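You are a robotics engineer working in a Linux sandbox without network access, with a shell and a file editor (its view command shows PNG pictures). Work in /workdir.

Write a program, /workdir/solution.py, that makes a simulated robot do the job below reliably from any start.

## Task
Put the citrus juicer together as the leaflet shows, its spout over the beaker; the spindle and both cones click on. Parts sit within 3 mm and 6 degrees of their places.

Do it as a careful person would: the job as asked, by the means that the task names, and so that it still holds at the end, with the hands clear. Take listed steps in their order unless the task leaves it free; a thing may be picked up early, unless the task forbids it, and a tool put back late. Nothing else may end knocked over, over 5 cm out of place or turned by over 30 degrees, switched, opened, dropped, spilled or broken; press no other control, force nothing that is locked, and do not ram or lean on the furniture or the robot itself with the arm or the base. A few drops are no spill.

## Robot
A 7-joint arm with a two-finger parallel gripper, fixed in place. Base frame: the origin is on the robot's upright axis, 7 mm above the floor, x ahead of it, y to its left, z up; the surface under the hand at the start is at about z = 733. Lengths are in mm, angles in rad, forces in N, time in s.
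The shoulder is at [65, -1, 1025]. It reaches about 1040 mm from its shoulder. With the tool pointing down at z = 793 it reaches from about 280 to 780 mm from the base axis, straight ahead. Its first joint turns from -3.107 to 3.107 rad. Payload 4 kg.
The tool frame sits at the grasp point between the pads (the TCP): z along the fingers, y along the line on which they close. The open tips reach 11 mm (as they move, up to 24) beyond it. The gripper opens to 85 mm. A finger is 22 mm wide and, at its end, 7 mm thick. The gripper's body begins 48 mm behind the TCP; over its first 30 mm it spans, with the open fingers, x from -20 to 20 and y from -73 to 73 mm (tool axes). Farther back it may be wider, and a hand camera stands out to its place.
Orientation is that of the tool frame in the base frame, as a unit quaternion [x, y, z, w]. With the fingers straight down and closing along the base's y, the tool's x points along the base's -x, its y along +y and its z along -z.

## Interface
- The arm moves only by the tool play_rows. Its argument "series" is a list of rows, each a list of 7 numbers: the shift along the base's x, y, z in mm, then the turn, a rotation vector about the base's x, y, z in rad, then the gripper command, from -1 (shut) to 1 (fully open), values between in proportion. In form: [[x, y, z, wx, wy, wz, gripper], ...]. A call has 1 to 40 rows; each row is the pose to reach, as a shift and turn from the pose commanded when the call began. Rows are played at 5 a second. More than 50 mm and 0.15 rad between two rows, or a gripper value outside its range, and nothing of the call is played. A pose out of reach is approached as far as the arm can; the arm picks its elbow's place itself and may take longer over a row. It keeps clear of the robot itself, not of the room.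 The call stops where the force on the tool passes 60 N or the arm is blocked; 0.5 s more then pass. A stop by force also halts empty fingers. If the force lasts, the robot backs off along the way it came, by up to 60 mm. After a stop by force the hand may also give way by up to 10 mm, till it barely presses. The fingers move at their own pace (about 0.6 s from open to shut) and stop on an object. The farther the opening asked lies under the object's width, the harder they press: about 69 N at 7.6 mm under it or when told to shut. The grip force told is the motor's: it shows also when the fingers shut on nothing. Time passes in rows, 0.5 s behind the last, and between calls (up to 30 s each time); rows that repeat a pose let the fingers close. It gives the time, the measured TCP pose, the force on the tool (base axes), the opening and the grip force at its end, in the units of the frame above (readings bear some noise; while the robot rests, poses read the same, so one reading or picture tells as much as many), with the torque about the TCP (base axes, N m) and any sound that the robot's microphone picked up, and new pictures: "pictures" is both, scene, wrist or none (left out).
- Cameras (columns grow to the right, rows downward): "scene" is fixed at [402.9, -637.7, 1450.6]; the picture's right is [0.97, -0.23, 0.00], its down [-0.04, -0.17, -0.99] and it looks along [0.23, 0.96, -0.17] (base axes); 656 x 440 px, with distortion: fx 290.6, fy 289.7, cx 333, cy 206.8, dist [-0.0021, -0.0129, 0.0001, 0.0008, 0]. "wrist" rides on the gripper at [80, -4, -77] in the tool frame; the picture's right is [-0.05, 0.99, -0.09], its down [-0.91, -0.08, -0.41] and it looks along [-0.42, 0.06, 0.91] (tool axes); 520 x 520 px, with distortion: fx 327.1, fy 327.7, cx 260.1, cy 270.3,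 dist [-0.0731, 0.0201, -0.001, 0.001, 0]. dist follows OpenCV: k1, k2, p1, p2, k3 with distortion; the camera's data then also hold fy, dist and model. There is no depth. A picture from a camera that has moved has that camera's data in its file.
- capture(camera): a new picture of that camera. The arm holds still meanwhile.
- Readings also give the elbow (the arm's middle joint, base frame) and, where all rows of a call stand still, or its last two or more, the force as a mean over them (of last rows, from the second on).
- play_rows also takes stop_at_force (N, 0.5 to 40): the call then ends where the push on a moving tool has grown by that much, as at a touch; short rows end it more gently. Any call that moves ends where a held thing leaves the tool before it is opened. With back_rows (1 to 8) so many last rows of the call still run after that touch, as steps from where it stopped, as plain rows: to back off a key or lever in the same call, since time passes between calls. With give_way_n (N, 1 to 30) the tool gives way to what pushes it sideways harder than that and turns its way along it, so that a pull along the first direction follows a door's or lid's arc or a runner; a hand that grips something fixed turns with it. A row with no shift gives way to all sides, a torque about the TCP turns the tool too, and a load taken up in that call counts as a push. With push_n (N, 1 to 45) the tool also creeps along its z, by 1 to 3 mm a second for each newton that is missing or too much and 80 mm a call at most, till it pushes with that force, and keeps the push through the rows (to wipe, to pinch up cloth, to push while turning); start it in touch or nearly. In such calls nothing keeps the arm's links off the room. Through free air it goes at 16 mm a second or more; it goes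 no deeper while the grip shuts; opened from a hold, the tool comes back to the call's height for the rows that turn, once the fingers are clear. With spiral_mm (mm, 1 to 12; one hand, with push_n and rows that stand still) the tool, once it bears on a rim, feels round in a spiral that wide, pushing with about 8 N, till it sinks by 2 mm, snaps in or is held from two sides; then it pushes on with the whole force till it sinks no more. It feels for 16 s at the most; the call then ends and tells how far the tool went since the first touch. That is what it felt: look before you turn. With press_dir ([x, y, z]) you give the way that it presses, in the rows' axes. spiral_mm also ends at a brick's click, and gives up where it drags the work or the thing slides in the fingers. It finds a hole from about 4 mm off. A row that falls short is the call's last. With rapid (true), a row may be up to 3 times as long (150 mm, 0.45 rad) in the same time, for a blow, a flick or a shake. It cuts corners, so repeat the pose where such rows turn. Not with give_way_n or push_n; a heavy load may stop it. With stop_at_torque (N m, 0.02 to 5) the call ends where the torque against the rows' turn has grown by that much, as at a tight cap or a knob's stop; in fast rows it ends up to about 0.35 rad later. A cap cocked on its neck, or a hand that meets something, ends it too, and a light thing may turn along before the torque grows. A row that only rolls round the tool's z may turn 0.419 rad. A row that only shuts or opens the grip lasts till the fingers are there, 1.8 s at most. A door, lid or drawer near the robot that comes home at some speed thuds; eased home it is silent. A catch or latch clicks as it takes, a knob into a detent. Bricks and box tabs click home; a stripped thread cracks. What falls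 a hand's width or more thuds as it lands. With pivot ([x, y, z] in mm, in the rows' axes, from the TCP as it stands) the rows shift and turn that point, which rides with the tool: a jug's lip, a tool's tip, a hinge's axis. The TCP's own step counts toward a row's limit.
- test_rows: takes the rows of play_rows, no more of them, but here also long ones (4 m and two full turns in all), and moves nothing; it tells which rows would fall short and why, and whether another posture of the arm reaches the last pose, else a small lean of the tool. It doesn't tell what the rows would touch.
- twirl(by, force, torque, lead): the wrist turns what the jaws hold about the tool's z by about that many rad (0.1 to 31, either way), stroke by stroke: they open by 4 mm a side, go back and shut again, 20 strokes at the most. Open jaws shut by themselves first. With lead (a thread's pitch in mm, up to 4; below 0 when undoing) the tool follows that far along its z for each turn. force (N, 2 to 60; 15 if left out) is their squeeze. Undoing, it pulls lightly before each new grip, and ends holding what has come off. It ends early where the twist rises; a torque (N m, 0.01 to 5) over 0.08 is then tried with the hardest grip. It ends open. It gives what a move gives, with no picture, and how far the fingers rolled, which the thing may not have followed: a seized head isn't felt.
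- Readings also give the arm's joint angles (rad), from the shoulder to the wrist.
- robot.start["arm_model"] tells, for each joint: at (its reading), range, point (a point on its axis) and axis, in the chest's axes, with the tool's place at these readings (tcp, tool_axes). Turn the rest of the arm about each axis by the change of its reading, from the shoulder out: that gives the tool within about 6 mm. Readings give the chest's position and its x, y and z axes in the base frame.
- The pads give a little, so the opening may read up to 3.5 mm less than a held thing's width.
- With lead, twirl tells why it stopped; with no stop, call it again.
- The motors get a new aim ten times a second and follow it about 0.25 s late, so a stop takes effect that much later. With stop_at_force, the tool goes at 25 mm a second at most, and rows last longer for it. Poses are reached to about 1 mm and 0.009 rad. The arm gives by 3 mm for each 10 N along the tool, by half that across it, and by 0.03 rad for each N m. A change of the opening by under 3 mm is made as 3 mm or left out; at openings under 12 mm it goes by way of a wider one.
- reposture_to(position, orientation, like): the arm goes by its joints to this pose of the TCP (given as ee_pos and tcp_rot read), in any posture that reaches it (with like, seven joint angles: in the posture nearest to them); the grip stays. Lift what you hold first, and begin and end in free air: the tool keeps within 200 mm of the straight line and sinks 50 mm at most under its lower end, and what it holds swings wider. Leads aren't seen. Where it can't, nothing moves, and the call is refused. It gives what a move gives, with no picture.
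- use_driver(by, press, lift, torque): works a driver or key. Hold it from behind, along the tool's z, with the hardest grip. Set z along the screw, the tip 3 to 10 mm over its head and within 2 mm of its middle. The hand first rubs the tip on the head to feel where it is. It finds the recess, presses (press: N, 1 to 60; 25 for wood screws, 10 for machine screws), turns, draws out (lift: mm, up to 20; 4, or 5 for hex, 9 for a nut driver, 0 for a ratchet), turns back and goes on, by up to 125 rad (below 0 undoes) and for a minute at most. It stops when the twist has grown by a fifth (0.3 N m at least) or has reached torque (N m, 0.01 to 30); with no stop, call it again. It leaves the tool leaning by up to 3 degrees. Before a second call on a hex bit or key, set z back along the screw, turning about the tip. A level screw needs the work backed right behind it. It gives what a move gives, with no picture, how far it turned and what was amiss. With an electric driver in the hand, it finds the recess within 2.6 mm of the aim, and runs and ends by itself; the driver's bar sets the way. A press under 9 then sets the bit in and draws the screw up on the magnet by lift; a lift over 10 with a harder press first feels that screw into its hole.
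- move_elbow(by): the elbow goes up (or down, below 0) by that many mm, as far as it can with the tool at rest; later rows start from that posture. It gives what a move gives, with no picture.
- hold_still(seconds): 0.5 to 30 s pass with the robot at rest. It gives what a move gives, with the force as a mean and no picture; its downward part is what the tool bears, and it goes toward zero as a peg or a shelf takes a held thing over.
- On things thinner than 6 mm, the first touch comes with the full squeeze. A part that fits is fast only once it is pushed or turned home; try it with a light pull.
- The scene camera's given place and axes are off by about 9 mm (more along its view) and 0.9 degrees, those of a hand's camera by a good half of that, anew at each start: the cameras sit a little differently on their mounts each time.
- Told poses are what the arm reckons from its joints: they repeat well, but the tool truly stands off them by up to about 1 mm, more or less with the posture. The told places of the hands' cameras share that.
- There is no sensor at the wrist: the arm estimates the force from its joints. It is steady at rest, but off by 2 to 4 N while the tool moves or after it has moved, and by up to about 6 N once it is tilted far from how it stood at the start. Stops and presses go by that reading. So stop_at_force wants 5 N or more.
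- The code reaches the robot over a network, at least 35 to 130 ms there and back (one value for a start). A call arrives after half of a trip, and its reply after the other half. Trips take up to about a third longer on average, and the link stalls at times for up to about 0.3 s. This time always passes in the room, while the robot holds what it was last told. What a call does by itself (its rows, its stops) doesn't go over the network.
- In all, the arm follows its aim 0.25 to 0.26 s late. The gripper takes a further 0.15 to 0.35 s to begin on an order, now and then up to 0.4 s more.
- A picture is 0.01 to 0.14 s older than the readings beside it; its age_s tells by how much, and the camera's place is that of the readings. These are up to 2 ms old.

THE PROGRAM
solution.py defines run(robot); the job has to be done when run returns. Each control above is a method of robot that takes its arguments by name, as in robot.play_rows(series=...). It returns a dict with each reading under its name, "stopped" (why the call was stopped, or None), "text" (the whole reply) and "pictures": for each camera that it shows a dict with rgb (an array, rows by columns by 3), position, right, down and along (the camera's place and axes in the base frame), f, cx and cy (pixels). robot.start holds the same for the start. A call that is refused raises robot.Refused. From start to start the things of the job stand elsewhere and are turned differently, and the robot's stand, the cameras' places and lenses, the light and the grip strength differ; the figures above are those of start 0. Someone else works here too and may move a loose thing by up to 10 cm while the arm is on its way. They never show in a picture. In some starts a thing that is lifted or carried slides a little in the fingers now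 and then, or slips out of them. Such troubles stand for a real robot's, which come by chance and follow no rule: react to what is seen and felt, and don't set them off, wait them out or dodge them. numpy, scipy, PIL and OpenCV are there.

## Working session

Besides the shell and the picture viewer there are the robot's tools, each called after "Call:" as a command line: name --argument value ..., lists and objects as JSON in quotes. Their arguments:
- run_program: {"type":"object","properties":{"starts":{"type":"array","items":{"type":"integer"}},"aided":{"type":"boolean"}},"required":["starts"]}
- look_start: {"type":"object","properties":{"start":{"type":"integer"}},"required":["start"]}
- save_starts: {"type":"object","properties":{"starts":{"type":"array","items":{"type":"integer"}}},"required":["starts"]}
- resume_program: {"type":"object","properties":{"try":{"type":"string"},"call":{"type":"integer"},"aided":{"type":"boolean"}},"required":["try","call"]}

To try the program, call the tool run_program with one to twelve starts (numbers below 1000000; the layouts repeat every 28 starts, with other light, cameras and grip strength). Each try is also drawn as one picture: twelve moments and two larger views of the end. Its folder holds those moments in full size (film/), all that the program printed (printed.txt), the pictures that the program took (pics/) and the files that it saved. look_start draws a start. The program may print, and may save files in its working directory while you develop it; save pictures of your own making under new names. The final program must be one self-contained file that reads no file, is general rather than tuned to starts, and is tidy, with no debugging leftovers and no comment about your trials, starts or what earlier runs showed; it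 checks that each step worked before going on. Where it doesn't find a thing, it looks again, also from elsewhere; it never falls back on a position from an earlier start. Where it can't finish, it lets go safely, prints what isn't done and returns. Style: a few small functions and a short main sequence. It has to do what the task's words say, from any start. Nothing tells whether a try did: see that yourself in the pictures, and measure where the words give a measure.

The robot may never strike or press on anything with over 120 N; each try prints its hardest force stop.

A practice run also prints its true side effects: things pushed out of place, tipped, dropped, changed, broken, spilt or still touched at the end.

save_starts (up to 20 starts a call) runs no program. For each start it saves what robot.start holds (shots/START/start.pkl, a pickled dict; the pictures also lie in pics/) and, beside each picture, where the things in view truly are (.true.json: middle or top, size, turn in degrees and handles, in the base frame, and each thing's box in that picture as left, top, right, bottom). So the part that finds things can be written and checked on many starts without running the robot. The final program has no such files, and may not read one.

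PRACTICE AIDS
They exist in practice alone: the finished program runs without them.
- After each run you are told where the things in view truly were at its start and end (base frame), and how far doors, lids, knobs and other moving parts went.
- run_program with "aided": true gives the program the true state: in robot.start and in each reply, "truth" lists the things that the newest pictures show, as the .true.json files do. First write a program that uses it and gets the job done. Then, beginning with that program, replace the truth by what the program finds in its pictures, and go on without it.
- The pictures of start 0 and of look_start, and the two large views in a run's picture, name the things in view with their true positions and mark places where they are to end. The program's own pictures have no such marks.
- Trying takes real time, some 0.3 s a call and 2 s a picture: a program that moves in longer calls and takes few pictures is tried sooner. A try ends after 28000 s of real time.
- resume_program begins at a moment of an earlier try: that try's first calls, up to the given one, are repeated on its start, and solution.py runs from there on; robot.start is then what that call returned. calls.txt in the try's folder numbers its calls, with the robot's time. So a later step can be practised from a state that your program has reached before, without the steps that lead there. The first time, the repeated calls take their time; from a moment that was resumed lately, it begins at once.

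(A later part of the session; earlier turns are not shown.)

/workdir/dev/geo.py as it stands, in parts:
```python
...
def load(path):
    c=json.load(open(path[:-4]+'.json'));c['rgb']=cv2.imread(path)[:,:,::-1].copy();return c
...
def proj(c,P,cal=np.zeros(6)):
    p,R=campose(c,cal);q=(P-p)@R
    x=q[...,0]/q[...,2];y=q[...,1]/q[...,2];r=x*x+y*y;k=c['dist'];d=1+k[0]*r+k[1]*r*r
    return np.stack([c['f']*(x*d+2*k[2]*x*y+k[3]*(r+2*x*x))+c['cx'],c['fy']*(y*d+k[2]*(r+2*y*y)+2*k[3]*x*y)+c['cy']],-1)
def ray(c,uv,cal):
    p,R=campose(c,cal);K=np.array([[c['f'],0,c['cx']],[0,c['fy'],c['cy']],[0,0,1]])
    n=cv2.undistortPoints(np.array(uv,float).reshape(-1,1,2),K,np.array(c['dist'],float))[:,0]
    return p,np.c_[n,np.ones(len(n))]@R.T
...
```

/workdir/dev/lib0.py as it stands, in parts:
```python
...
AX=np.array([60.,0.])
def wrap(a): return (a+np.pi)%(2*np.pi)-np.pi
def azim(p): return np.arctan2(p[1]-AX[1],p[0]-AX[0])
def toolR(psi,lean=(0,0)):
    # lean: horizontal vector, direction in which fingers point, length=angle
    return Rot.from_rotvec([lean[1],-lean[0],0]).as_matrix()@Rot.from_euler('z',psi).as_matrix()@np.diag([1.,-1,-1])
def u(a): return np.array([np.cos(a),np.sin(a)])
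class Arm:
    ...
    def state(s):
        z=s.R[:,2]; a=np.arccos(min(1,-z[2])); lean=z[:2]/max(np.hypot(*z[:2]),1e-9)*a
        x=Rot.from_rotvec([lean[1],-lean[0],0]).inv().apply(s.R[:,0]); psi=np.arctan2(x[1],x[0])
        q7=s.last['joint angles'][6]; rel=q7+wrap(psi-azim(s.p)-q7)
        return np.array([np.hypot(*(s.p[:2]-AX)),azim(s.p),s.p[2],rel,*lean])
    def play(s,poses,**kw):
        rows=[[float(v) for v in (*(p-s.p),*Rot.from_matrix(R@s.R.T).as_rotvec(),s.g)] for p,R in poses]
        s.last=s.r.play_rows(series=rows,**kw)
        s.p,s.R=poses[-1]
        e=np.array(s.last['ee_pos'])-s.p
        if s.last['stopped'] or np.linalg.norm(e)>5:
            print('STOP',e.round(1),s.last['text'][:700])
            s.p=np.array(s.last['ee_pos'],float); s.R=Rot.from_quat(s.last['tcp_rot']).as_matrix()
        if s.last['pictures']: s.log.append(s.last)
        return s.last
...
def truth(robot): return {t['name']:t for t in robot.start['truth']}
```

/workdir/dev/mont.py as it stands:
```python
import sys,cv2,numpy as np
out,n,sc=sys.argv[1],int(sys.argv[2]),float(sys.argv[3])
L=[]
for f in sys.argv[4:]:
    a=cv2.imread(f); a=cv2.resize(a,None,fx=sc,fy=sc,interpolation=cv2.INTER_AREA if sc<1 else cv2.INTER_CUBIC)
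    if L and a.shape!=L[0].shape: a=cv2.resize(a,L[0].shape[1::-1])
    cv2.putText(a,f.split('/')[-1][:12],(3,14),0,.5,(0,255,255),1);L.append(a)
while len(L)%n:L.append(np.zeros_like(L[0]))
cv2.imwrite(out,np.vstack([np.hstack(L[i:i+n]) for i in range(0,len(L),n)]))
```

Call:
run_program --starts '[5]' --aided true

```text
start 5: the program ran to its end; ended at 125 s after 44 calls; force stops 0; side effects: none; picture: runs/006_start5/film.png
truly, at the start (base frame, mm): juicer base middle [515.0, 370.0, 792.0], turned 158.0 degrees; drip dish middle [417.0, 246.0, 739.0], turned -41.0 degrees; juice beaker middle [692.0, 383.0, 766.0], turned -62.0 degrees; seal ring middle [320.0, 288.0, 736.0], turned -101.0 degrees; spouted juice bowl middle [310.0, 530.0, 762.0], turned -72.0 degrees; pulp strainer middle [192.0, 390.0, 744.0], turned -131.0 degrees; pulp paddle middle [691.0, 109.0, 738.0], turned 91.0 degrees; dust cover middle [889.0, 288.0, 776.0], turned -43.0 degrees; drive spindle middle [643.0, 282.0, 779.0], turned -80.0 degrees; small lime cone middle [569.0, 114.0, 753.0], turned -12.0 degrees; large orange cone middle [543.0, 191.0, 760.0], turned -110.0 degrees
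truly, at the end (base frame, mm): juicer base middle [515.0, 370.0, 792.0], turned 158.0 degrees; drip dish middle [417.0, 246.0, 739.0], turned -41.0 degrees; juice beaker middle [692.0, 383.0, 766.0], turned -62.0 degrees; seal ring middle [320.0, 288.0, 736.0], turned -101.0 degrees; spouted juice bowl middle [308.0, 524.0, 762.0], turned -71.0 degrees; pulp strainer middle [192.0, 390.0, 744.0], turned -131.0 degrees; pulp paddle middle [691.0, 109.0, 738.0], turned 91.0 degrees; dust cover middle [857.0, 277.0, 776.0], turned -44.0 degrees; drive spindle middle [643.0, 282.0, 779.0], turned -80.0 degrees; small lime cone middle [568.0, 114.0, 753.0], turned -16.0 degrees; large orange cone middle [543.0, 190.0, 760.0], turned -113.0 degrees; hanging eye nut middle [977.0, 168.0, 752.0], turned 170.0 degrees; spindle block middle [643.0, 282.0, 746.0], turned 8.0 degrees; feeder cover middle [1059.0, 94.0, 746.0], turned -52.0 degrees; feeding flower middle [898.0, -27.0, 747.0], turned -175.0 degrees; feeding flower middle [948.0, -23.0, 747.0], turned -175.0 degrees
truly, parts that move: pizza box inner wall turns from 90 (shut) to 0 (open) degrees: 0 at the start, 0 to 0 on the way, 0 at the end
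5 30.0 [-1.5, 0.5, -0.1]
44.5 [-0.6, 0.1, -0.3]
STOP [115.9 122.8 -91.9] time_s: 88.7
ee_pos: [491.3, -246.4, 1124.1]
tcp_rot: [0.87, 0.056, 0.491, -0.003]
ft_force: [-4.2, -1.6, -2.7]
ft_torque: [0.23, -0.58, 0.21]
gripper_width: 44.5
gripper_force: 30.5
joint angles: [-3.061, -0.463, -1.576, 1.976, -1.501, 1.524, 2.026]
elbow: [251.9, 27.0, 1398.2]
out of reach, approached as far as the arm can: row 11 (row 11: joint 1 at its end (1 is at the shoulder); short by 31.0 mm and 0.07 rad)
joints allow a turn about the tool's z of: [5.061, -1.047]
chest position: [-0.0, -0.2, 1024.8]
chest axes: [[1.0, -0.0001, 0.0], [0.0001, 1.0, 0.0], [0.0, 0.0, 1.0]]
dust cover 0.6938323360703201 25.5 31.4 [-2.4, -1.6, -1.3]
STOP [  0.9  -1.2 -10.8] time_s: 107.7
ee_pos: [878.4, 282.8, 992.5]
tcp_rot: [0.928, 0.155, 0.333, -0.056]
ft_force: [-1.4, -0.4, -1.7]
ft_torque: [0.2, -0.43, -0.08]
gripper_width: 0.0
gripper_force: 17.7
joint angles: [-2.559, -1.227, -1.634, 0.602, -1.574, 1.173, 0.393]
elbow: [386.1, 229.1, 1160.9]
joints allow a turn about the tool's z of: [3.316, -2.618]
chest position: [-0.0, -0.2, 1024.8]
chest axes: [[1.0, 0.0, 0.0], [0.0, 1.0, 0.0], [0.0, 0.0, 1.0]]
stopped in row 4: the held thing left the tool; the commanded pose is now the measured one
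0.0 [-1.4, -0.4, -1.7]
STOP [215.4  71.2 -58.5] time_s: 112.0
ee_pos: [585.2, -220.3, 1112.4]
tcp_rot: [0.813, 0.064, 0.578, -0.023]
ft_force: [-4.3, -0.5, -5.8]
ft_torque: [0.15, -1.08, -0.16]
gripper_width: 0.0
gripper_force: 17.9
joint angles: [-3.063, -0.845, -1.527, 2.012, -2.005, 1.85, 2.002]
elbow: [377.1, 37.1, 1298.9]
out of reach, approached as far as the arm can: row 17 (row 17: joint 1 at its end (1 is at the shoulder); short by 28.0 mm and 0.035 rad)
joints allow a turn about the tool's z of: [5.061, -1.047]
chest position: [-0.0, -0.2, 1024.8]
chest axes: [[1.0, 0.0, 0.0], [0.0, 1.0, 0.0], [0.0, 0.0, 1.0]]
STOP [ 9.3  0.4 -2.5] time_s: 115.7
ee_pos: [381.1, -268.7, 1169.1]
tcp_rot: [0.663, -0.35, 0.58, 0.319]
ft_force: [-4.7, -0.5, -5.7]
ft_torque: [-0.44, -0.7, 0.46]
gripper_width: 0.0
gripper_force: 18.4
joint angles: [-2.407, -1.203, -0.677, 2.531, -1.99, 1.073, 1.377]
elbow: [347.9, 269.0, 1172.1]
out of reach, approached as far as the arm can: row 15 (row 15: joint 4 at its end (1 is at the shoulder); short by 10.0 mm and 0.07 rad)
joints allow a turn about the tool's z of: [5.585, -1.745]
chest position: [-0.0, -0.2, 1024.8]
chest axes: [[1.0, 0.0, 0.0], [0.0, 1.0, 0.0], [0.0, 0.0, 1.0]]
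```

```bash
cd /workdir && grep -E "^(juic|drip|pulp|spout|small|seal|large|dust|drive|[0-9]|stopped|out of)" runs/006_start5/printed.txt | cut -c1-150; F=($(ls runs/006_start5/pics/*_scene.png)); python3 dev/mont.py dev/m.png 3 .9 ${F[@]:1:9}
```

```text
spouted juice bowl 0.0 30.8 30.7 [0.8, -1.1, -0.2]
30.8 [-0.1, -1.3, -2.0]
out of reach, approached as far as the arm can: row 12 (row 12: joint 4 at its end (1 is at the shoulder); short by 2.0 mm and 0.07 rad)
large orange cone 0.0 61.3 30.7 [-0.3, -0.4, -0.9]
61.3 [0.2, -1.7, -1.3]
small lime cone 0.0 44.5 30.0 [-1.5, 0.5, -0.1]
44.5 [-0.6, 0.1, -0.3]
out of reach, approached as far as the arm can: row 11 (row 11: joint 1 at its end (1 is at the shoulder); short by 31.0 mm and 0.07 rad)
dust cover 0.6938323360703201 25.5 31.4 [-2.4, -1.6, -1.3]
stopped in row 4: the held thing left the tool; the commanded pose is now the measured one
0.0 [-1.4, -0.4, -1.7]
out of reach, approached as far as the arm can: row 17 (row 17: joint 1 at its end (1 is at the shoulder); short by 28.0 mm and 0.035 rad)
out of reach, approached as far as the arm can: row 15 (row 15: joint 4 at its end (1 is at the shoulder); short by 10.0 mm and 0.07 rad)
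```

View /workdir/dev/m.png

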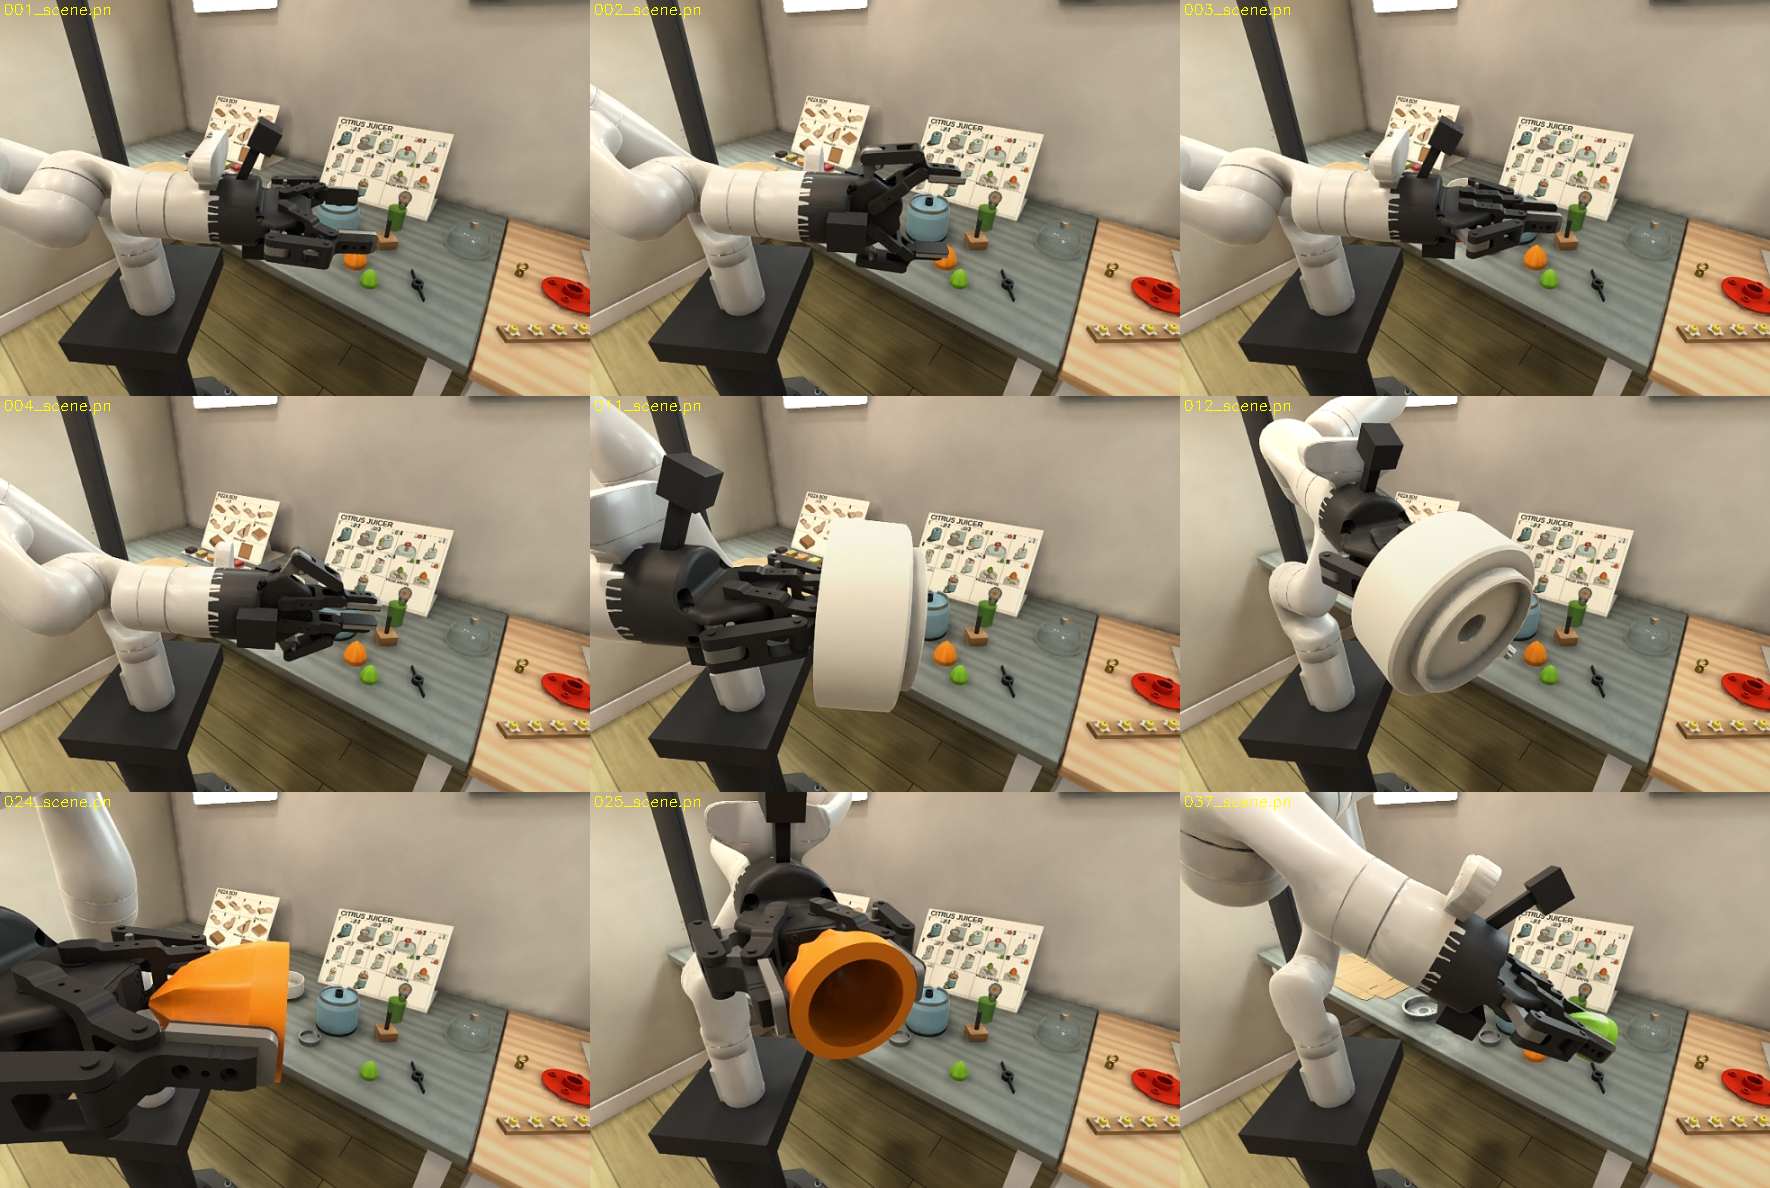

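```bash
cd /workdir/dev && cat > hand.py <<'E'
from geo import *
L=[r for r in pickle.load(open('../runs/006_start5/log.pkl','rb')) if 'scene' in r['pictures']]
out=[]
for i,ax,off in [(0,0,0),(1,1,0),(3,1,0),(8,0,0),(4,0,0),(6,0,0)]:
    r=L[i];c=r['pictures']['scene'];R=Rot.from_quat(r['tcp_rot']).as_matrix();p=np.array(r['ee_pos'])
    print(i,(R.T@(c['position']-p)).round(),r['gripper_width'])
    k=2 if i not in(4,6) else 3.4
    Z,X=np.meshgrid(np.arange(600)/k-(600/k-70),(250-np.arange(500))/k)
    a=R[:,ax]
    if i in(4,6):
        a=np.cross(R[:,2],c['position']-p);a/=np.linalg.norm(a)
    im=cv2.remap(c['rgb'],proj(c,p+Z[...,None]*R[:,2]+X[...,None]*a).astype(np.float32),None,cv2.INTER_CUBIC);im=(np.sqrt(im/255)*255).astype(np.uint8)
    for z in range(-220,71,20):
        for x in range(-120,121,20): cv2.circle(im,(int((z-70)*k+600),int(250-x*k)),3 if z%100==0 and x==0 else 1,(255,0,0),-1)
    out.append(im)
cv2.imwrite('m.png',np.vstack([np.hstack(out[:3]),np.hstack(out[3:])])[:,:,::-1])
def tri(obs):
    A_=np.zeros((3,3));b=np.zeros(3)
    for i,uv in obs:
        r=L[i];c=r['pictures']['scene'];R=Rot.from_quat(r['tcp_rot']).as_matrix();p,d=ray(c,[np.array(uv)/.9],np.zeros(6));p=R.T@(p-r['ee_pos']);d=R.T@d[0];d/=np.linalg.norm(d);M=np.eye(3)-np.outer(d,d);A_+=M;b+=M@p
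    return np.linalg.solve(A_,b).round()
print('box+',tri([(0,(266,134)),(4,(99,88)),(5,(200,50)),(8,(370,96))]),'box-',tri([(0,(253,245)),(1,(257,232)),(8,(281,222))]))
E
python3 hand.py
```

```text
0 [166. 285. -92.] 85.1
1 [-285.  165.  -92.] 85.1
3 [-287.  164.  -91.] 16.8
8 [  67.  240. -177.] 44.5
4 [114. 200.   6.] 30.8
6 [ 70. 121.  11.] 61.3
box+ [  76.    5. -106.] box- [ -51.    3. -111.]
```

View /workdir/dev/m.png

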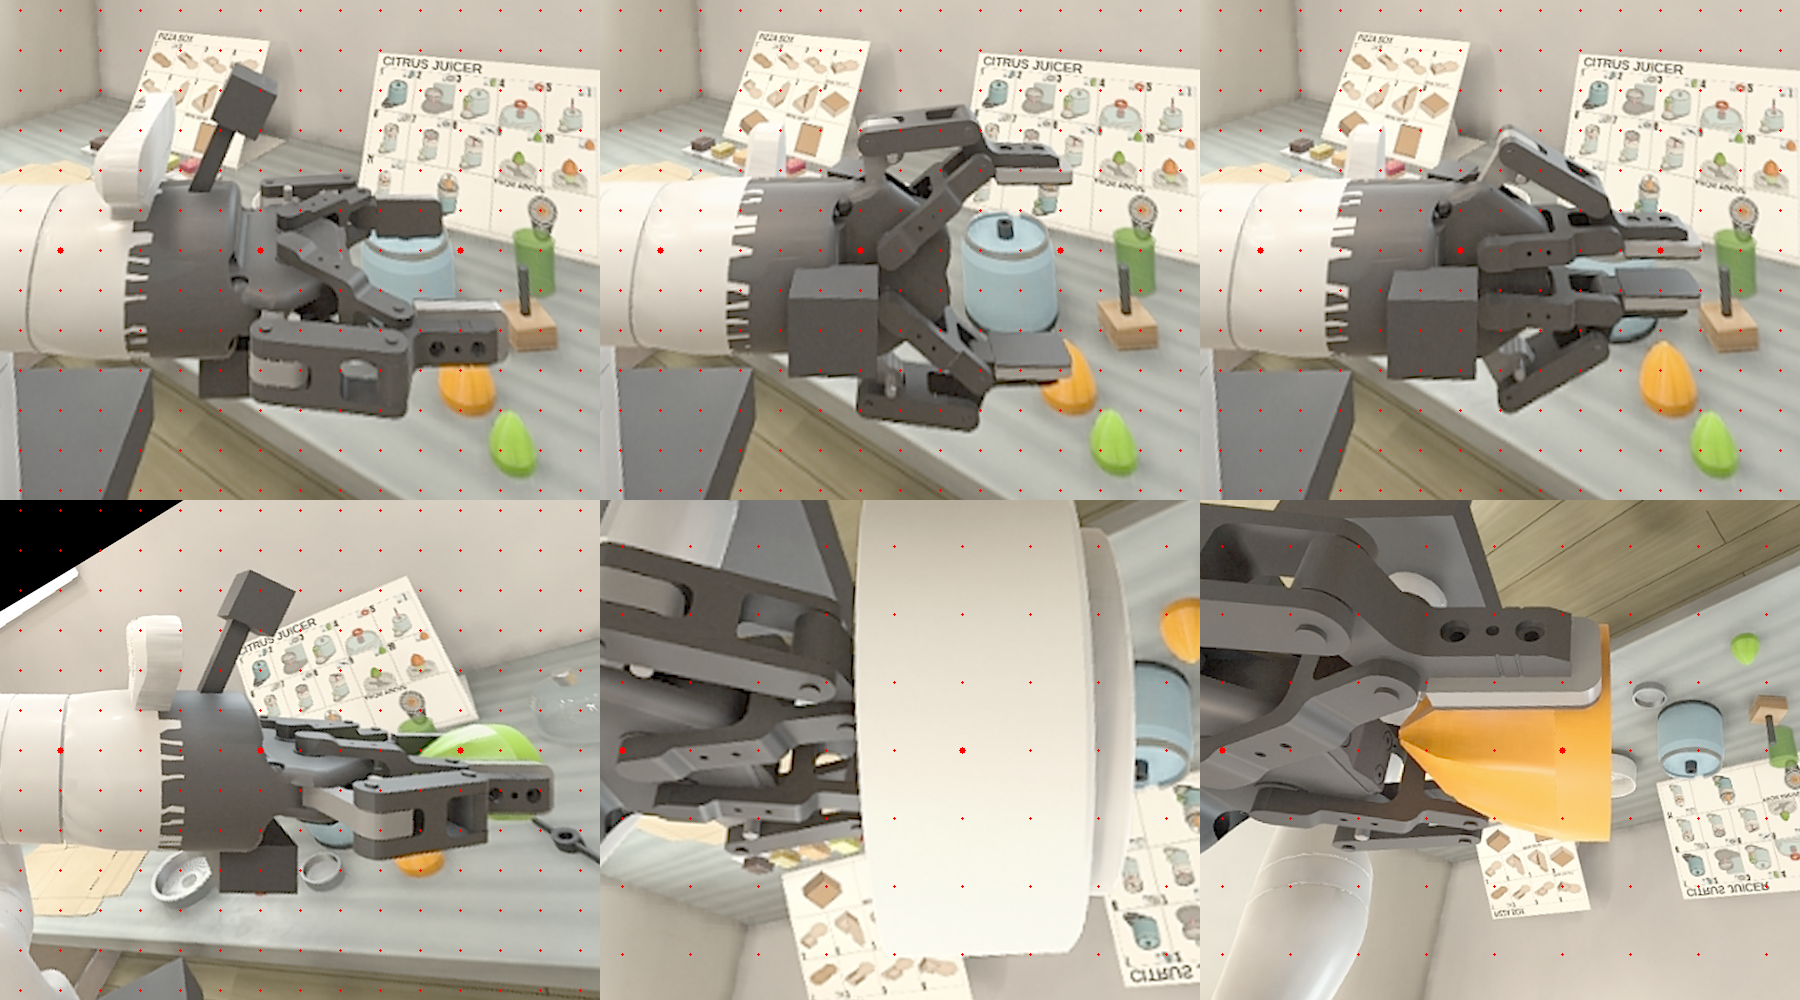

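```bash
cd /workdir && cat > dev/aided1.py <<'E'
UP=np.array([0,0,1.])
SH=np.array([62,0,1025.])
def tip(w): return np.sqrt(57**2-(w/2-5)**2)-32.5
def span(p,R): return np.linalg.norm(p-310*R[:,2]-SH)
def reachable(p,R):
    t=Rot.from_rotvec(.02*np.array([*u(azim(p)-np.pi/2),0])).as_matrix()
    for i in range(70):
        if span(p,R)<=722: break
        R=t@R
    return R
def go(s,p,psi,th,**kw):
    a=s.state(); p=np.array(p,float)
    b=np.array([np.hypot(*(p[:2]-AX)),azim(p),p[2],wrap(psi-azim(p)),*(th*u(psi))]); d=b-a
    for n in range(1,200):
        P=[(np.array([*(AX+v[0]*u(v[1])),v[2]]),toolR(v[1]+v[3],v[4:])) for v in np.linspace(a,b,n+1)[1:]]
        P=[(p,reachable(p,R)) for p,R in P]; Q=[(s.p,s.R)]+P
        if all(np.linalg.norm(x[0]-y[0])<40 and Rot.from_matrix(x[1]@y[1].T).magnitude()<.13 for x,y in zip(P,Q)): break
    while len(P)>40: s.play(P[:40]); P=P[40:]
    return s.play(P,**kw)
def hand(w):
    e=tip(w); P=[]
    for (x0,x1),y,(z0,z1) in [((-11,11),w/2+7,(e-8,e)),((-11,11),w/2+15,(e-40,e-10)),((-20,20),w/2+31,(-60,e-45)),((-20,20),68,(-100,-65)),((62,96),16,(-115,-80)),((-67,-35),21,(-125,-85)),((30,68),46,(-165,-135))]:
        P+=[(a,b,c) for a in np.linspace(x0,x1,3) for b in np.linspace(-y,y,7) for c in np.linspace(z0,z1,3)]
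    P+=[(*(42*u(a)),z) for a in np.arange(12)*np.pi/6 for z in range(-300,-90,25)]
    return np.array(P)
def clear(P,O):
    dr=np.hypot(P[:,None,0]-O[:,0],P[:,None,1]-O[:,1])-O[:,2]; dz=P[:,None,2]-O[:,3]
    return np.maximum(dr,dz).min()
# name: r,h,width,tip z,offset,seat z, tray
PARTS={'drip dish':(30,16,60,6,0,6,1),'juice beaker':(27,66,54,42,0,8,1),'seal ring':(18,10,36,2.5,0,100,0),'drive spindle':(6,82,12,52,0,100,0),
'spouted juice bowl':(64,58,29,20,0,100,0),'pulp strainer':(66,26,9,8,61.5,135,0),'pulp paddle':(50,14,26,3,0,140,0),'small lime cone':(21,42,42,3,0,154,0),'large orange cone':(29,56,58,3,0,154,0),'dust cover':(64,86,24,72,0,155,0)}
def grasp(foot,n,S,psi,th,side):
    r,h,w,zt,off,_,_=PARTS[n]; R=toolR(psi,th*u(psi))
    return foot+UP*(zt*S+11*abs(np.sin(th))+6*np.cos(th))-R[:,2]*(tip(w*S)-6)+side*off*S*R[:,1],R
def cost(foot,n,S,psi,th,side,O):
    p,R=grasp(foot,n,S,psi,th,side); c=clear(p+hand(PARTS[n][2]*S+18)@R.T,O)
    d=max(span(p,R),span(p+UP*45,R)); rel=abs(wrap(psi-azim(p)))
    return max(0,20-c)**2/40+max(0,d-690)**2/200+100*(d>721)+max(0,290-span(p,R))+100*(rel>2.7)+.3*rel+5*abs(th)+5*max(0,-th)
def txt(r): return (r['ee_pos'],r['ft_force'],r['gripper_width'],[l for l in r['text'].split('\n') if l.split(':')[0] not in('time_s','ee_pos','tcp_rot','ft_force','ft_torque','gripper_width','gripper_force','joint angles','elbow','chest position','chest axes',"joints allow a turn about the tool's z of")])
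def run(robot):
    a=Arm(robot); T=truth(robot); b=T['juicer base']; S=(b['size'][1]+T['pulp strainer']['size'][0]+T['spouted juice bowl']['size'][1])/(195+132+158); z0=b['foot_top_z'][0]
    yb=np.radians(b['yaw']-90); B=np.array(b['centre'][:2])-37.5*S*u(yb); F=B+98*S*u(yb); top=116; print('S',S,'B',B,'F',F,z0)
    def pos(n):
        c=np.array(T[n]['centre'][:2])
        return c+15*S*u(np.radians(T[n]['yaw']+90)) if 'bowl' in n else c
    todo=list(PARTS)
    def fine(p,psi,th):
        go(a,p,psi,th); E=[]
        for i in range(3):
            e=p-a.last['ee_pos']; E.append(e.round(1).tolist())
            if np.hypot(*e[:2])<.25: break
            a.play([(a.p+e*[1,1,0],a.R)])
        print(' fine',E)
    def snap(tag):
        r=robot.capture(camera='wrist'); r['tag']=tag; a.log.append(r); T.update({t['name']:t for t in r['truth']})
    for n in PARTS:
        todo.remove(n); r,h,w,zt,off,zs,tray=PARTS[n]
        O=np.array([[*B,64*S,z0+top*S]]+[[*pos(m),PARTS[m][0]*S,T[m]['foot_top_z'][1]] for m in todo]+([[*pos('drive spindle'),35*S,z0+28*S]] if 'spindle' not in n else [])+([] if tray else [[*F,30*S,z0+75*S]]))
        O2=O if tray else np.array([[0,0,1,0.]])
        foot=np.array([*pos(n),T[n]['foot_top_z'][0]]); seat=np.array([*(F if tray else B),z0+zs*S])
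        best=[]; H=np.arange(36)*np.pi/18
        for th in(0,.1,.2,.3,.4,.5,.6,.7,.8,-.1,-.2,-.3):
            for side in((1,-1) if off else (1,)):
                c1=np.array([cost(foot,n,S,p,th,side,O) for p in H])
                if 'paddle' in n: c1+=100*(abs(np.sin(H-np.radians(T[n]['yaw'])))>.5)
                if 'bowl' in n:
                    d=yb-np.radians(T[n]['yaw']-90); c=c1+[cost(seat,n,S,p+d,th,side,O2) for p in H]; best.append((c.min(),th,side,H[c.argmin()],H[c.argmin()]+d))
                else:
                    c2=np.array([cost(seat,n,S,p,th,side,O2) for p in H]); best.append((c1.min()+c2.min(),th,side,H[c1.argmin()],H[c2.argmin()]))
        c,th,side,p1,p2=min(best); print('==',n,np.round([c,th,side,p1,p2],2))
        g,_=grasp(foot,n,S,p1,th,side); q,_=grasp(seat,n,S,p2,th,side); zc=g[2]-foot[2]+z0+top*S+25
        a.g=opn=min(1,(w*S+18)/42.5-1)
        go(a,[*g[:2],max(zc,a.p[2])],p1,th); go(a,g+UP*((h-zt)*S+10),p1,th); snap(n+' near')
        foot[:2]=pos(n); g,_=grasp(foot,n,S,p1,th,side); go(a,g+UP*((h-zt)*S+10),p1,th)
        go(a,g+UP*.1,p1,th,stop_at_force=10); fine(g,p1,th)
        a.g=-1 if n not in('seal ring','juice beaker') else (w*S-5)/42.5-1
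        print(' grip',txt(a.play([(a.p,a.R)]*2)),a.last['gripper_force']); snap(n+' grip')
        go(a,g+UP*40,p1,th); print(' lift',txt(go(a,[*g[:2],zc],p1,th))); snap(n+' lift'); go(a,[*q[:2],zc],p2,th); snap(n+' hover')
        e=np.r_[pos(n),T[n]['foot_top_z'][0]]-a.last['ee_pos']-(seat-q); print(' inhand',e.round(1),T[n]['tilt'],a.last['joint angles'])
        if np.linalg.norm(e)>30: continue
        if np.hypot(*e[:2])>1.3: q[:2]-=e[:2]
        entry=((9 if 'dish' in n else 22) if tray else top)-zs
        fine(q+UP*(entry*S+4),p2,th); snap(n+' entry')
        r=a.play([(a.p-UP*d,a.R) for d in np.linspace(0,entry*S+14,8)[1:]],stop_at_force=8); print(' down',round((r['ee_pos'][2]-q[2])/S+zs,1),txt(r))
        if 'cone' in n or 'spindle' in n or r['ee_pos'][2]-q[2]>6:
            r=a.play([(a.p,a.R)]*8,push_n=44 if 'cone' in n or 'spindle' in n else 10,spiral_mm=4,press_dir=[0,0,-1]); print(' push',round((r['ee_pos'][2]-q[2])/S+zs,1),txt(r))
            r=robot.play_rows(series=[[0,0,0,0,0,0,a.g]]*2); print(' after',txt(r)); a.p=np.array(r['ee_pos'])
        a.g=opn; a.play([(a.p,a.R)]*2)
        if not tray: top=max(top,zs+h)
        go(a,[*a.p[:2],a.p[2]+45],p2,th); print(' err',(a.p-a.last['ee_pos']).round(1)); go(a,[*q[:2],max(a.p[2]+1,z0+top*S+50)],p2,th); snap(n+' placed')
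        print(' placed',((pos(n)-B)@np.array([u(yb),u(yb+np.pi/2)]).T/S).round(1),((np.array(T[n]['foot_top_z'])-z0)/S).round(1),T[n]['tilt'],T[n]['yaw'],T['juicer base']['centre'])
    pickle.dump(a.log,open('log.pkl','wb'))
E
sed -i "s/print('STOP',e.round(1),s.last\['text'\]\[:700\])/kw or print('STOP',e.round(1),s.last['stopped'],[l for l in s.last['text'].split('\\\\n') if 'reach' in l])/" dev/lib0.py; cat dev/lib0.py dev/aided1.py > solution.py; python3 -c "import solution"
```

```text
(no output)
```

Call:
run_program --starts '[4]' --aided true

```text
start 4: the program ran to its end; ended at 399 s after 268 calls; force stops 0; side effects: none; picture: runs/007_start4/film.png
truly, at the start (base frame, mm): juicer base middle [468.0, -236.0, 804.0], turned 44.0 degrees; drip dish middle [293.0, -226.0, 753.0], turned 18.0 degrees; juice beaker middle [444.0, -633.0, 778.0], turned 24.0 degrees; seal ring middle [641.0, -426.0, 750.0], turned 127.0 degrees; spouted juice bowl middle [631.0, -25.0, 774.0], turned 67.0 degrees; pulp strainer middle [369.0, 24.0, 758.0], turned -134.0 degrees; pulp paddle middle [454.0, -501.0, 752.0], turned 9.0 degrees; dust cover middle [591.0, -614.0, 788.0], turned -18.0 degrees; drive spindle middle [404.0, -430.0, 790.0], turned 9.0 degrees; small lime cone middle [662.0, -237.0, 766.0], turned -19.0 degrees; large orange cone middle [548.0, -470.0, 773.0], turned 36.0 degrees; spindle block middle [404.0, -430.0, 759.0], turned -118.0 degrees; juicer leaflet middle [806.0, -350.0, 878.0], turned -90.0 degrees
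truly, at the end (base frame, mm): juicer base middle [465.0, -236.0, 804.0], turned 49.0 degrees; drip dish middle [511.0, -276.0, 760.0], turned 114.0 degrees; juice beaker middle [511.0, -278.0, 789.0], turned -147.0 degrees; spouted juice bowl middle [450.0, -218.0, 878.0], turned 64.0 degrees; pulp strainer middle [435.0, -210.0, 897.0], turned -171.0 degrees; pulp paddle middle [438.0, -185.0, 896.0], turned -7.0 degrees; dust cover middle [426.0, -216.0, 952.0], turned 3.0 degrees; drive spindle middle [438.0, -210.0, 887.0], turned 95.0 degrees; small lime cone middle [463.0, -217.0, 906.0], turned 174.0 degrees; large orange cone middle [402.0, -220.0, 915.0], turned 109.0 degrees; spindle block middle [404.0, -430.0, 759.0], turned -118.0 degrees
truly, parts that move: pizza box inner wall turns from 90 (shut) to 0 (open) degrees: 0 at the start, 0 to 0 on the way, 0 at the end; pizza box wall top turns from 90 (shut) to 0 (open) degrees: -0 at the start, -0 to -0 on the way, -0 at the end; pizza box right front ear turns from 90 (shut) to 0 (open) degrees: -0 at the start, -0 to -0 on the way, -0 at the end; pizza box front wall turns from 90 (shut) to 0 (open) degrees: -0 at the start, -0 to -0 on the way, -0 at the end; pizza box left front ear turns from 90 (shut) to 0 (open) degrees: -0 at the start, -0 to -0 on the way, -0 at the end
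 3: the force on the tool changed by as much as was asked; the commanded pose now lies on the row's line, as far along as the tool got"])
 push 182.5 ([443.6, -208.7, 953.8], [-2.6, -0.4, 11.2], 40.0, ['mean force: [0.51, -0.08, 9.1]', 'the tool went since the first touch: [0.8, 0.6, -0.1]'])
 after ([443.7, -208.7, 953.7], [-2.6, -0.4, 11.2], 40.0, ['mean force: [-2.68, -0.45, 11.23]'])
 err [ 0.8 -1.3  4.2]
 placed [21.8 15.2] [131.2 189.8] 104 -172.0 [464.0, -236.0, 804.0]
== large orange cone [0.08 0.   1.   5.76 5.76]
 fine [[0.7, -0.5, 3.5], [-0.3, 0.1, 3.6], [0.6, 0.1, 4.1]]
 grip ([548.0, -469.6, 764.7], [-0.9, 1.2, 3.0], 58.0, ['mean force: [-0.99, 0.96, 2.48]']) 21.3
 lift ([546.2, -469.6, 985.1], [2.3, -0.5, 0.7], 57.7, [])
 inhand [-0.3  0.6  2.1] 0 [-0.23, 0.36, 0.375, 1.639, -0.138, 1.171, 0.117]
 fine [[0.8, -0.8, 3.8], [0.4, -0.1, 4.2], [-0.4, -0.3, 4.2]]
 down 171.1 ([441.9, -209.6, 939.3], [-0.8, 2.3, 1.0], 57.2, ["stopped in row 5: the force on the tool changed by as much as was asked; the commanded pose now lies on the row's line, as far along as the tool got"])
 push 147.2 ([442.7, -210.5, 915.2], [-1.5, 1.9, 5.7], 55.9, ['mean force: [0.35, -0.36, 21.39]', 'the tool went since the first touch: [0.1, -0.3, -21.5]', 'stopped in row 8: it sank and bears again, or is held from two sides; the commanded pose is now the measured one'])
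 after ([442.8, -210.7, 915.2], [-0.9, 1.5, 5.3], 55.9, ['mean force: [-1.06, 1.58, 5.38]'])
 err [-0.1  0.2  2.3]
 placed [-22.3 -36.2] [132.2 205.7] 96 111.0 [464.0, -236.0, 804.0]
== dust cover [4.41 0.4  1.   5.41 5.76]
 fine [[-0.2, 0.5, 1.3], [-0.2, 0.5, 1.4], [0.3, 0.1, 1.7]]
 grip ([586.3, -608.3, 842.2], [2.3, 0.3, 0.9], 24.7, ['mean force: [2.52, 0.13, 0.6]']) 21.6
 lift ([586.4, -609.8, 1077.2], [0.2, -0.7, -2.6], 24.7, [])
 inhand [ 1.3 -1.1 -5.3] 2 [-0.169, 0.0, 0.332, 1.833, 0.009, 0.909, -0.028]
 fine [[0.1, 1.3, 0.7], [-0.7, -0.1, 1.2], [0.7, -0.6, 1.6]]
 down 174.6 ([435.0, -205.0, 1019.6], [-0.2, 0.5, -2.9], 23.9, ["stopped in row 5: the force on the tool changed by as much as was asked; the commanded pose now lies on the row's line, as far along as the tool got"])
 push 172.7 ([437.5, -208.3, 1017.7], [1.4, 4.3, 4.8], 23.9, ['mean force: [-1.97, -0.18, 6.54]', 'the tool went since the first touch: [2.9, -2.6, -1.1]'])
 after ([437.5, -208.4, 1017.7], [1.3, 4.3, 4.9], 23.9, ['mean force: [1.31, 4.32, 4.92]'])
 err [1.5 0.6 3.8]
 placed [ -5.8 -16.2] [154.  256.4] 7 3.0 [465.0, -236.0, 804.0]
```

```bash
cd /workdir; head -75 runs/007_start4/printed.txt | sed -e 's/the force on the tool changed.*/TOUCH/' -e "s/'mean force[^']*'//" | cut -c1-230
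```

```text
S 1.0061855670103093 B [ 441.78917901 -208.85790032] F [ 510.28679119 -279.78925416] 745.0
== drip dish [5.8  0.4  1.   0.35 1.92]
 fine [[-0.6, 0.5, 0.2], [1.0, -0.3, 0.3], [-0.4, 0.0, 0.2]]
 grip ([288.7, -227.4, 772.4], [-1.5, 1.1, 1.3], 60.3, []) 21.7
 lift ([288.4, -228.0, 914.6], [0.8, 1.0, -0.7], 60.3, [])
 inhand [-0.2 -0.2  0.1] 0 [-0.695, 0.911, -0.038, 0.934, -0.175, 1.644, 2.604]
 fine [[-0.1, 0.6, -0.1], [0.3, 0.2, 0.2], [-0.7, -0.3, 0.2]]
 down 6.7 ([511.4, -284.2, 779.2], [0.3, -1.7, 2.5], 60.3, ["stopped in row 6: TOUCH
 err [-0.2  0.3  0.2]
 placed [98.  -0.4] [ 7.  22.9] 0 108.0 [468.0, -236.0, 804.0]
== juice beaker [2.82 0.2  1.   5.24 2.09]
 fine [[0.1, -0.1, -0.4]]
 grip ([442.4, -630.5, 809.7], [-0.4, 1.1, 4.3], 53.6, []) 21.1
 lift ([443.6, -630.7, 950.1], [0.3, -1.1, 2.8], 53.6, [])
 inhand [ 0.8 -0.2 -0.4] 0 [-0.649, 0.749, -0.084, 1.082, -0.033, 1.494, 2.681]
 fine [[-0.7, -0.1, -0.5], [0.5, 0.4, -0.6], [-0.6, -0.1, -0.6]]
 down 11.8 ([511.4, -282.1, 820.9], [-0.4, -0.5, 0.9], 53.6, ["stopped in row 6: TOUCH
 err [ 0.3 -0.5  0. ]
 placed [98.  -0.4] [10.9 77.5] 0 -156.0 [468.0, -236.0, 804.0]
== seal ring [1.21 0.1  1.   5.93 5.76]
 fine [[0.3, 0.1, -0.0], [0.3, -0.0, 0.1], [-0.5, -0.5, 0.2]]
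 grip ([639.1, -425.4, 771.8], [1.8, 0.2, 1.5], 32.8, []) 2.7
 lift ([639.2, -424.8, 913.3], [1.2, -0.5, 0.3], 32.8, [])
 inhand [-0.2  0.1 -4. ] 0 [-0.131, 0.403, 0.506, 1.873, -0.274, 0.829, 0.251]
 fine [[0.1, 0.5, 1.0], [-0.5, -0.7, 0.7], [0.7, -0.5, 0.6]]
 down 101.3 ([439.9, -209.0, 873.4], [2.4, -0.9, 2.6], 34.3, ["stopped in row 6: TOUCH
 err [-0.2 -0.2 -0.1]
 placed [0.2 0.1] [ 98.4 108.3] 0 114.0 [468.0, -236.0, 804.0]
== drive spindle [0.01 0.   1.   5.41 5.76]
 fine [[-0.1, -0.4, -0.7], [-0.1, -0.5, -0.6], [-0.4, 0.7, 0.5]]
 grip ([404.2, -429.4, 825.6], [1.1, -0.8, 3.3], 12.0, []) 21.5
 lift ([403.9, -429.1, 963.4], [0.4, 0.4, -0.5], 12.0, [])
 inhand [-0.1 -0.3  0.8] 0 [-0.152, 0.396, 0.497, 1.677, -0.211, 1.121, 0.188]
 fine [[0.5, -0.5, 0.7], [-1.1, 0.3, 0.5], [0.3, -0.7, -0.6]]
 down 113.1 ([442.2, -209.6, 935.6], [2.0, -0.6, 0.3], 12.0, ["stopped in row 4: TOUCH
 push 97.6 ([439.9, -210.8, 920.0], [5.9, -0.9, 7.9], 12.0, [, 'the tool went since the first touch: [-2.4, -1.4, -1.2]'])
 after ([439.7, -210.7, 920.0], [5.6, -0.6, 8.2], 12.0, [])
STOP [-4.6  0.1 -4. ] None []
 err [0. 0. 0.]
 placed [-1.8 -2.1] [ 99.4 181.9] 0 43.0 [467.0, -234.0, 804.0]
== spouted juice bowl [ 0.04  0.    1.    0.   -0.4 ]
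 fine [[-0.5, 0.3, 0.3], [0.0, -0.4, 0.6], [-0.6, 0.5, 0.0]]
 grip ([616.4, -18.5, 788.5], [-0.7, -0.2, 0.6], 29.9, []) 21.1
 lift ([617.4, -19.2, 996.2], [1.3, -2.4, -0.3], 29.9, [])
 inhand [ 0.8  0.2 -1.3] 0 [-0.19, 0.363, 0.44, 1.602, -0.162, 1.218, 0.26]
 fine [[-0.3, -0.2, 1.2], [-0.7, -0.2, 0.7], [0.6, 0.2, 1.1]]
 down 105.0 ([441.4, -209.4, 894.5], [0.3, 0.6, 2.8], 29.9, ["stopped in row 7: TOUCH
 err [-1.  -0.1 -0.1]
 placed [ 1.4 -0.4] [104.4 165. ] 1 44.0 [467.0, -234.0, 804.0]
== pulp strainer [ 0.02  0.   -1.    0.35  5.93]
 fine [[-0.8, -0.1, 0.1], [0.1, 0.4, 0.1], [0.5, -0.6, 0.0]]
 grip ([348.2, 82.0, 777.8], [0.2, -0.4, 4.1], 9.9, []) 22.1
 lift ([348.4, 81.7, 986.3], [-1.3, 0.4, 1.2], 9.9, [])
 inhand [ 2.8  0.5 -5.3] 2 [-0.089, 0.346, 0.367, 1.655, -0.131, 1.157, 0.14]
 fine [[-0.2, -0.4, -0.4], [0.4, 0.8, 0.1], [-0.5, -1.1, 0.5]]
 down 141.7 ([460.5, -151.8, 920.1], [1.2, -0.6, 0.7], 9.9, ["stopped in row 7: TOUCH
 push 128.3 ([452.9, -150.3, 906.6], [-1.2, 2.7, 10.7], 9.6, [, 'the tool went since the first touch: [-7.8, 1.1, -12.9]', 'stopped in row 8: it sank and bears again, or is held from two sides; the commanded pose is now the measur
 after ([452.5, -150.6, 906.8], [-1.4, 0.2, 3.6], 9.6, [])
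 err [-0.2  0.1 -0.2]
 placed [-4.5 -7.8] [130.2 171.9] 5 -169.0 [464.0, -236.0, 804.0]
== pulp paddle [0.17 0.   1.   5.93 5.76]
 fine [[-0.5, 0.8, 0.2], [-0.1, -0.3, 0.1], [-0.1, -0.1, 0.0]]
 grip ([454.1, -500.9, 771.8], [-2.0, -0.5, 2.3], 25.2, []) 22.0
 lift ([454.1, -501.6, 979.4], [0.8, -1.8, 1.0], 25.2, [])
 inhand [0.6 0.7 0. ] 0 [-0.218, 0.367, 0.403, 1.649, -0.159, 1.152, 0.138]
 fine [[-0.1, 0.6, 1.1], [-0.0, 0.8, 0.4], [-0.3, -0.9, 0.6]]
 down 180.6 ([442.4, -209.2, 953.7], [-0.6, 0.1, 1.0], 24.7, ["stopped in row 2: TOUCH
 push 180.2 ([443.7, -209.5, 953.3], [-1.4, -1.5, 9.4], 24.4, [, 'the tool went since the first touch: [0.7, 1.0, -0.1]'])
 after ([443.8, -209.6, 953.3], [-1.3, -1.5, 9.7], 24.4, [])
 err [ 1.1 -0.7  4.3]
 placed [-20.3  10.2] [130.2 174.9] 151 -7.0 [464.0, -236.0, 804.0]
== small lime cone [0.01 0.   1.   5.93 5.76]
STOP [-1.8 -0.1 -5.4] None []
 fine [[0.1, -0.9, -1.0], [-0.5, 0.0, -1.1], [-0.5, -0.1, -1.0]]
 grip ([661.4, -237.5, 771.5], [0.3, -0.5, 0.5], 40.0, []) 22.2
```

```bash
cd /workdir && python3 - <<'E'
s=open('dev/aided1.py').read()
s=s.replace("""        for i in range(3):
            e=p-a.last['ee_pos']; E.append(e.round(1).tolist())
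            if np.hypot(*e[:2])<.25: break
            a.play([(a.p+e*[1,1,0],a.R)])
""","""        for i in range(4):
            e=p-a.last['ee_pos']; E.append(e.round(1).tolist())
            if i<3: a.play([(a.p,a.R)]*2)
        E.append(Rot.from_matrix(a.R@Rot.from_quat(a.last['tcp_rot']).as_matrix().T).as_rotvec().round(3).tolist())
""")
s=s.replace("""            r=a.play([(a.p,a.R)]*8,push_n=44 if 'cone' in n or 'spindle' in n else 10,spiral_mm=4,press_dir=[0,0,-1]); print(' push',round((r['ee_pos'][2]-q[2])/S+zs,1),txt(r))
            r=robot.play_rows(series=[[0,0,0,0,0,0,a.g]]*2); print(' after',txt(r)); a.p=np.array(r['ee_pos'])
""","""            for i in range(16):
                r=a.play([(a.p-UP*2,a.R)],pictures='none'); print(' push',round((r['ee_pos'][2]-q[2])/S+zs,1),txt(r))
                if r['ft_force'][2]>(46 if 'cone' in n or 'spindle' in n else 10): break
            r=a.play([(np.array([*a.p[:2],r['ee_pos'][2]]),a.R)]*2); print(' after',txt(r))
""")
s=s.replace("        todo.remove(n); r,h","        if PARTS[n][6]: continue\n        todo.remove(n); r,h")
s=s.replace("(18,10,36,2.5,0,100,0)","(18,10,36,2.5,0,98,0)").replace("(64,58,29,20,0,100,0)","(64,58,29,20,0,98,0)").replace("61.5,135","61.5,132").replace("3,0,140","3,0,136").replace("3,0,154","3,0,150")
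s=s.replace("go(a,g+UP*.1,p1,th,stop_at_force=10); fine(g,p1,th)","go(a,g,p1,th,stop_at_force=10)")
open('dev/aided1.py','w').write(s)
s=open('dev/lib0.py').read()
s=s.replace("if s.last['stopped'] or np.linalg.norm(e)>5:","""if s.last['stopped'] and 'line' in s.last['text']:
            s.p=np.array([*s.p[:2],s.last['ee_pos'][2]])
        elif s.last['stopped'] or 'out of reach' in s.last['text']:""")
open('dev/lib0.py','w').write(s)
E
cat dev/lib0.py dev/aided1.py > solution.py; python3 -c "import solution"
```

```text
(no output)
```

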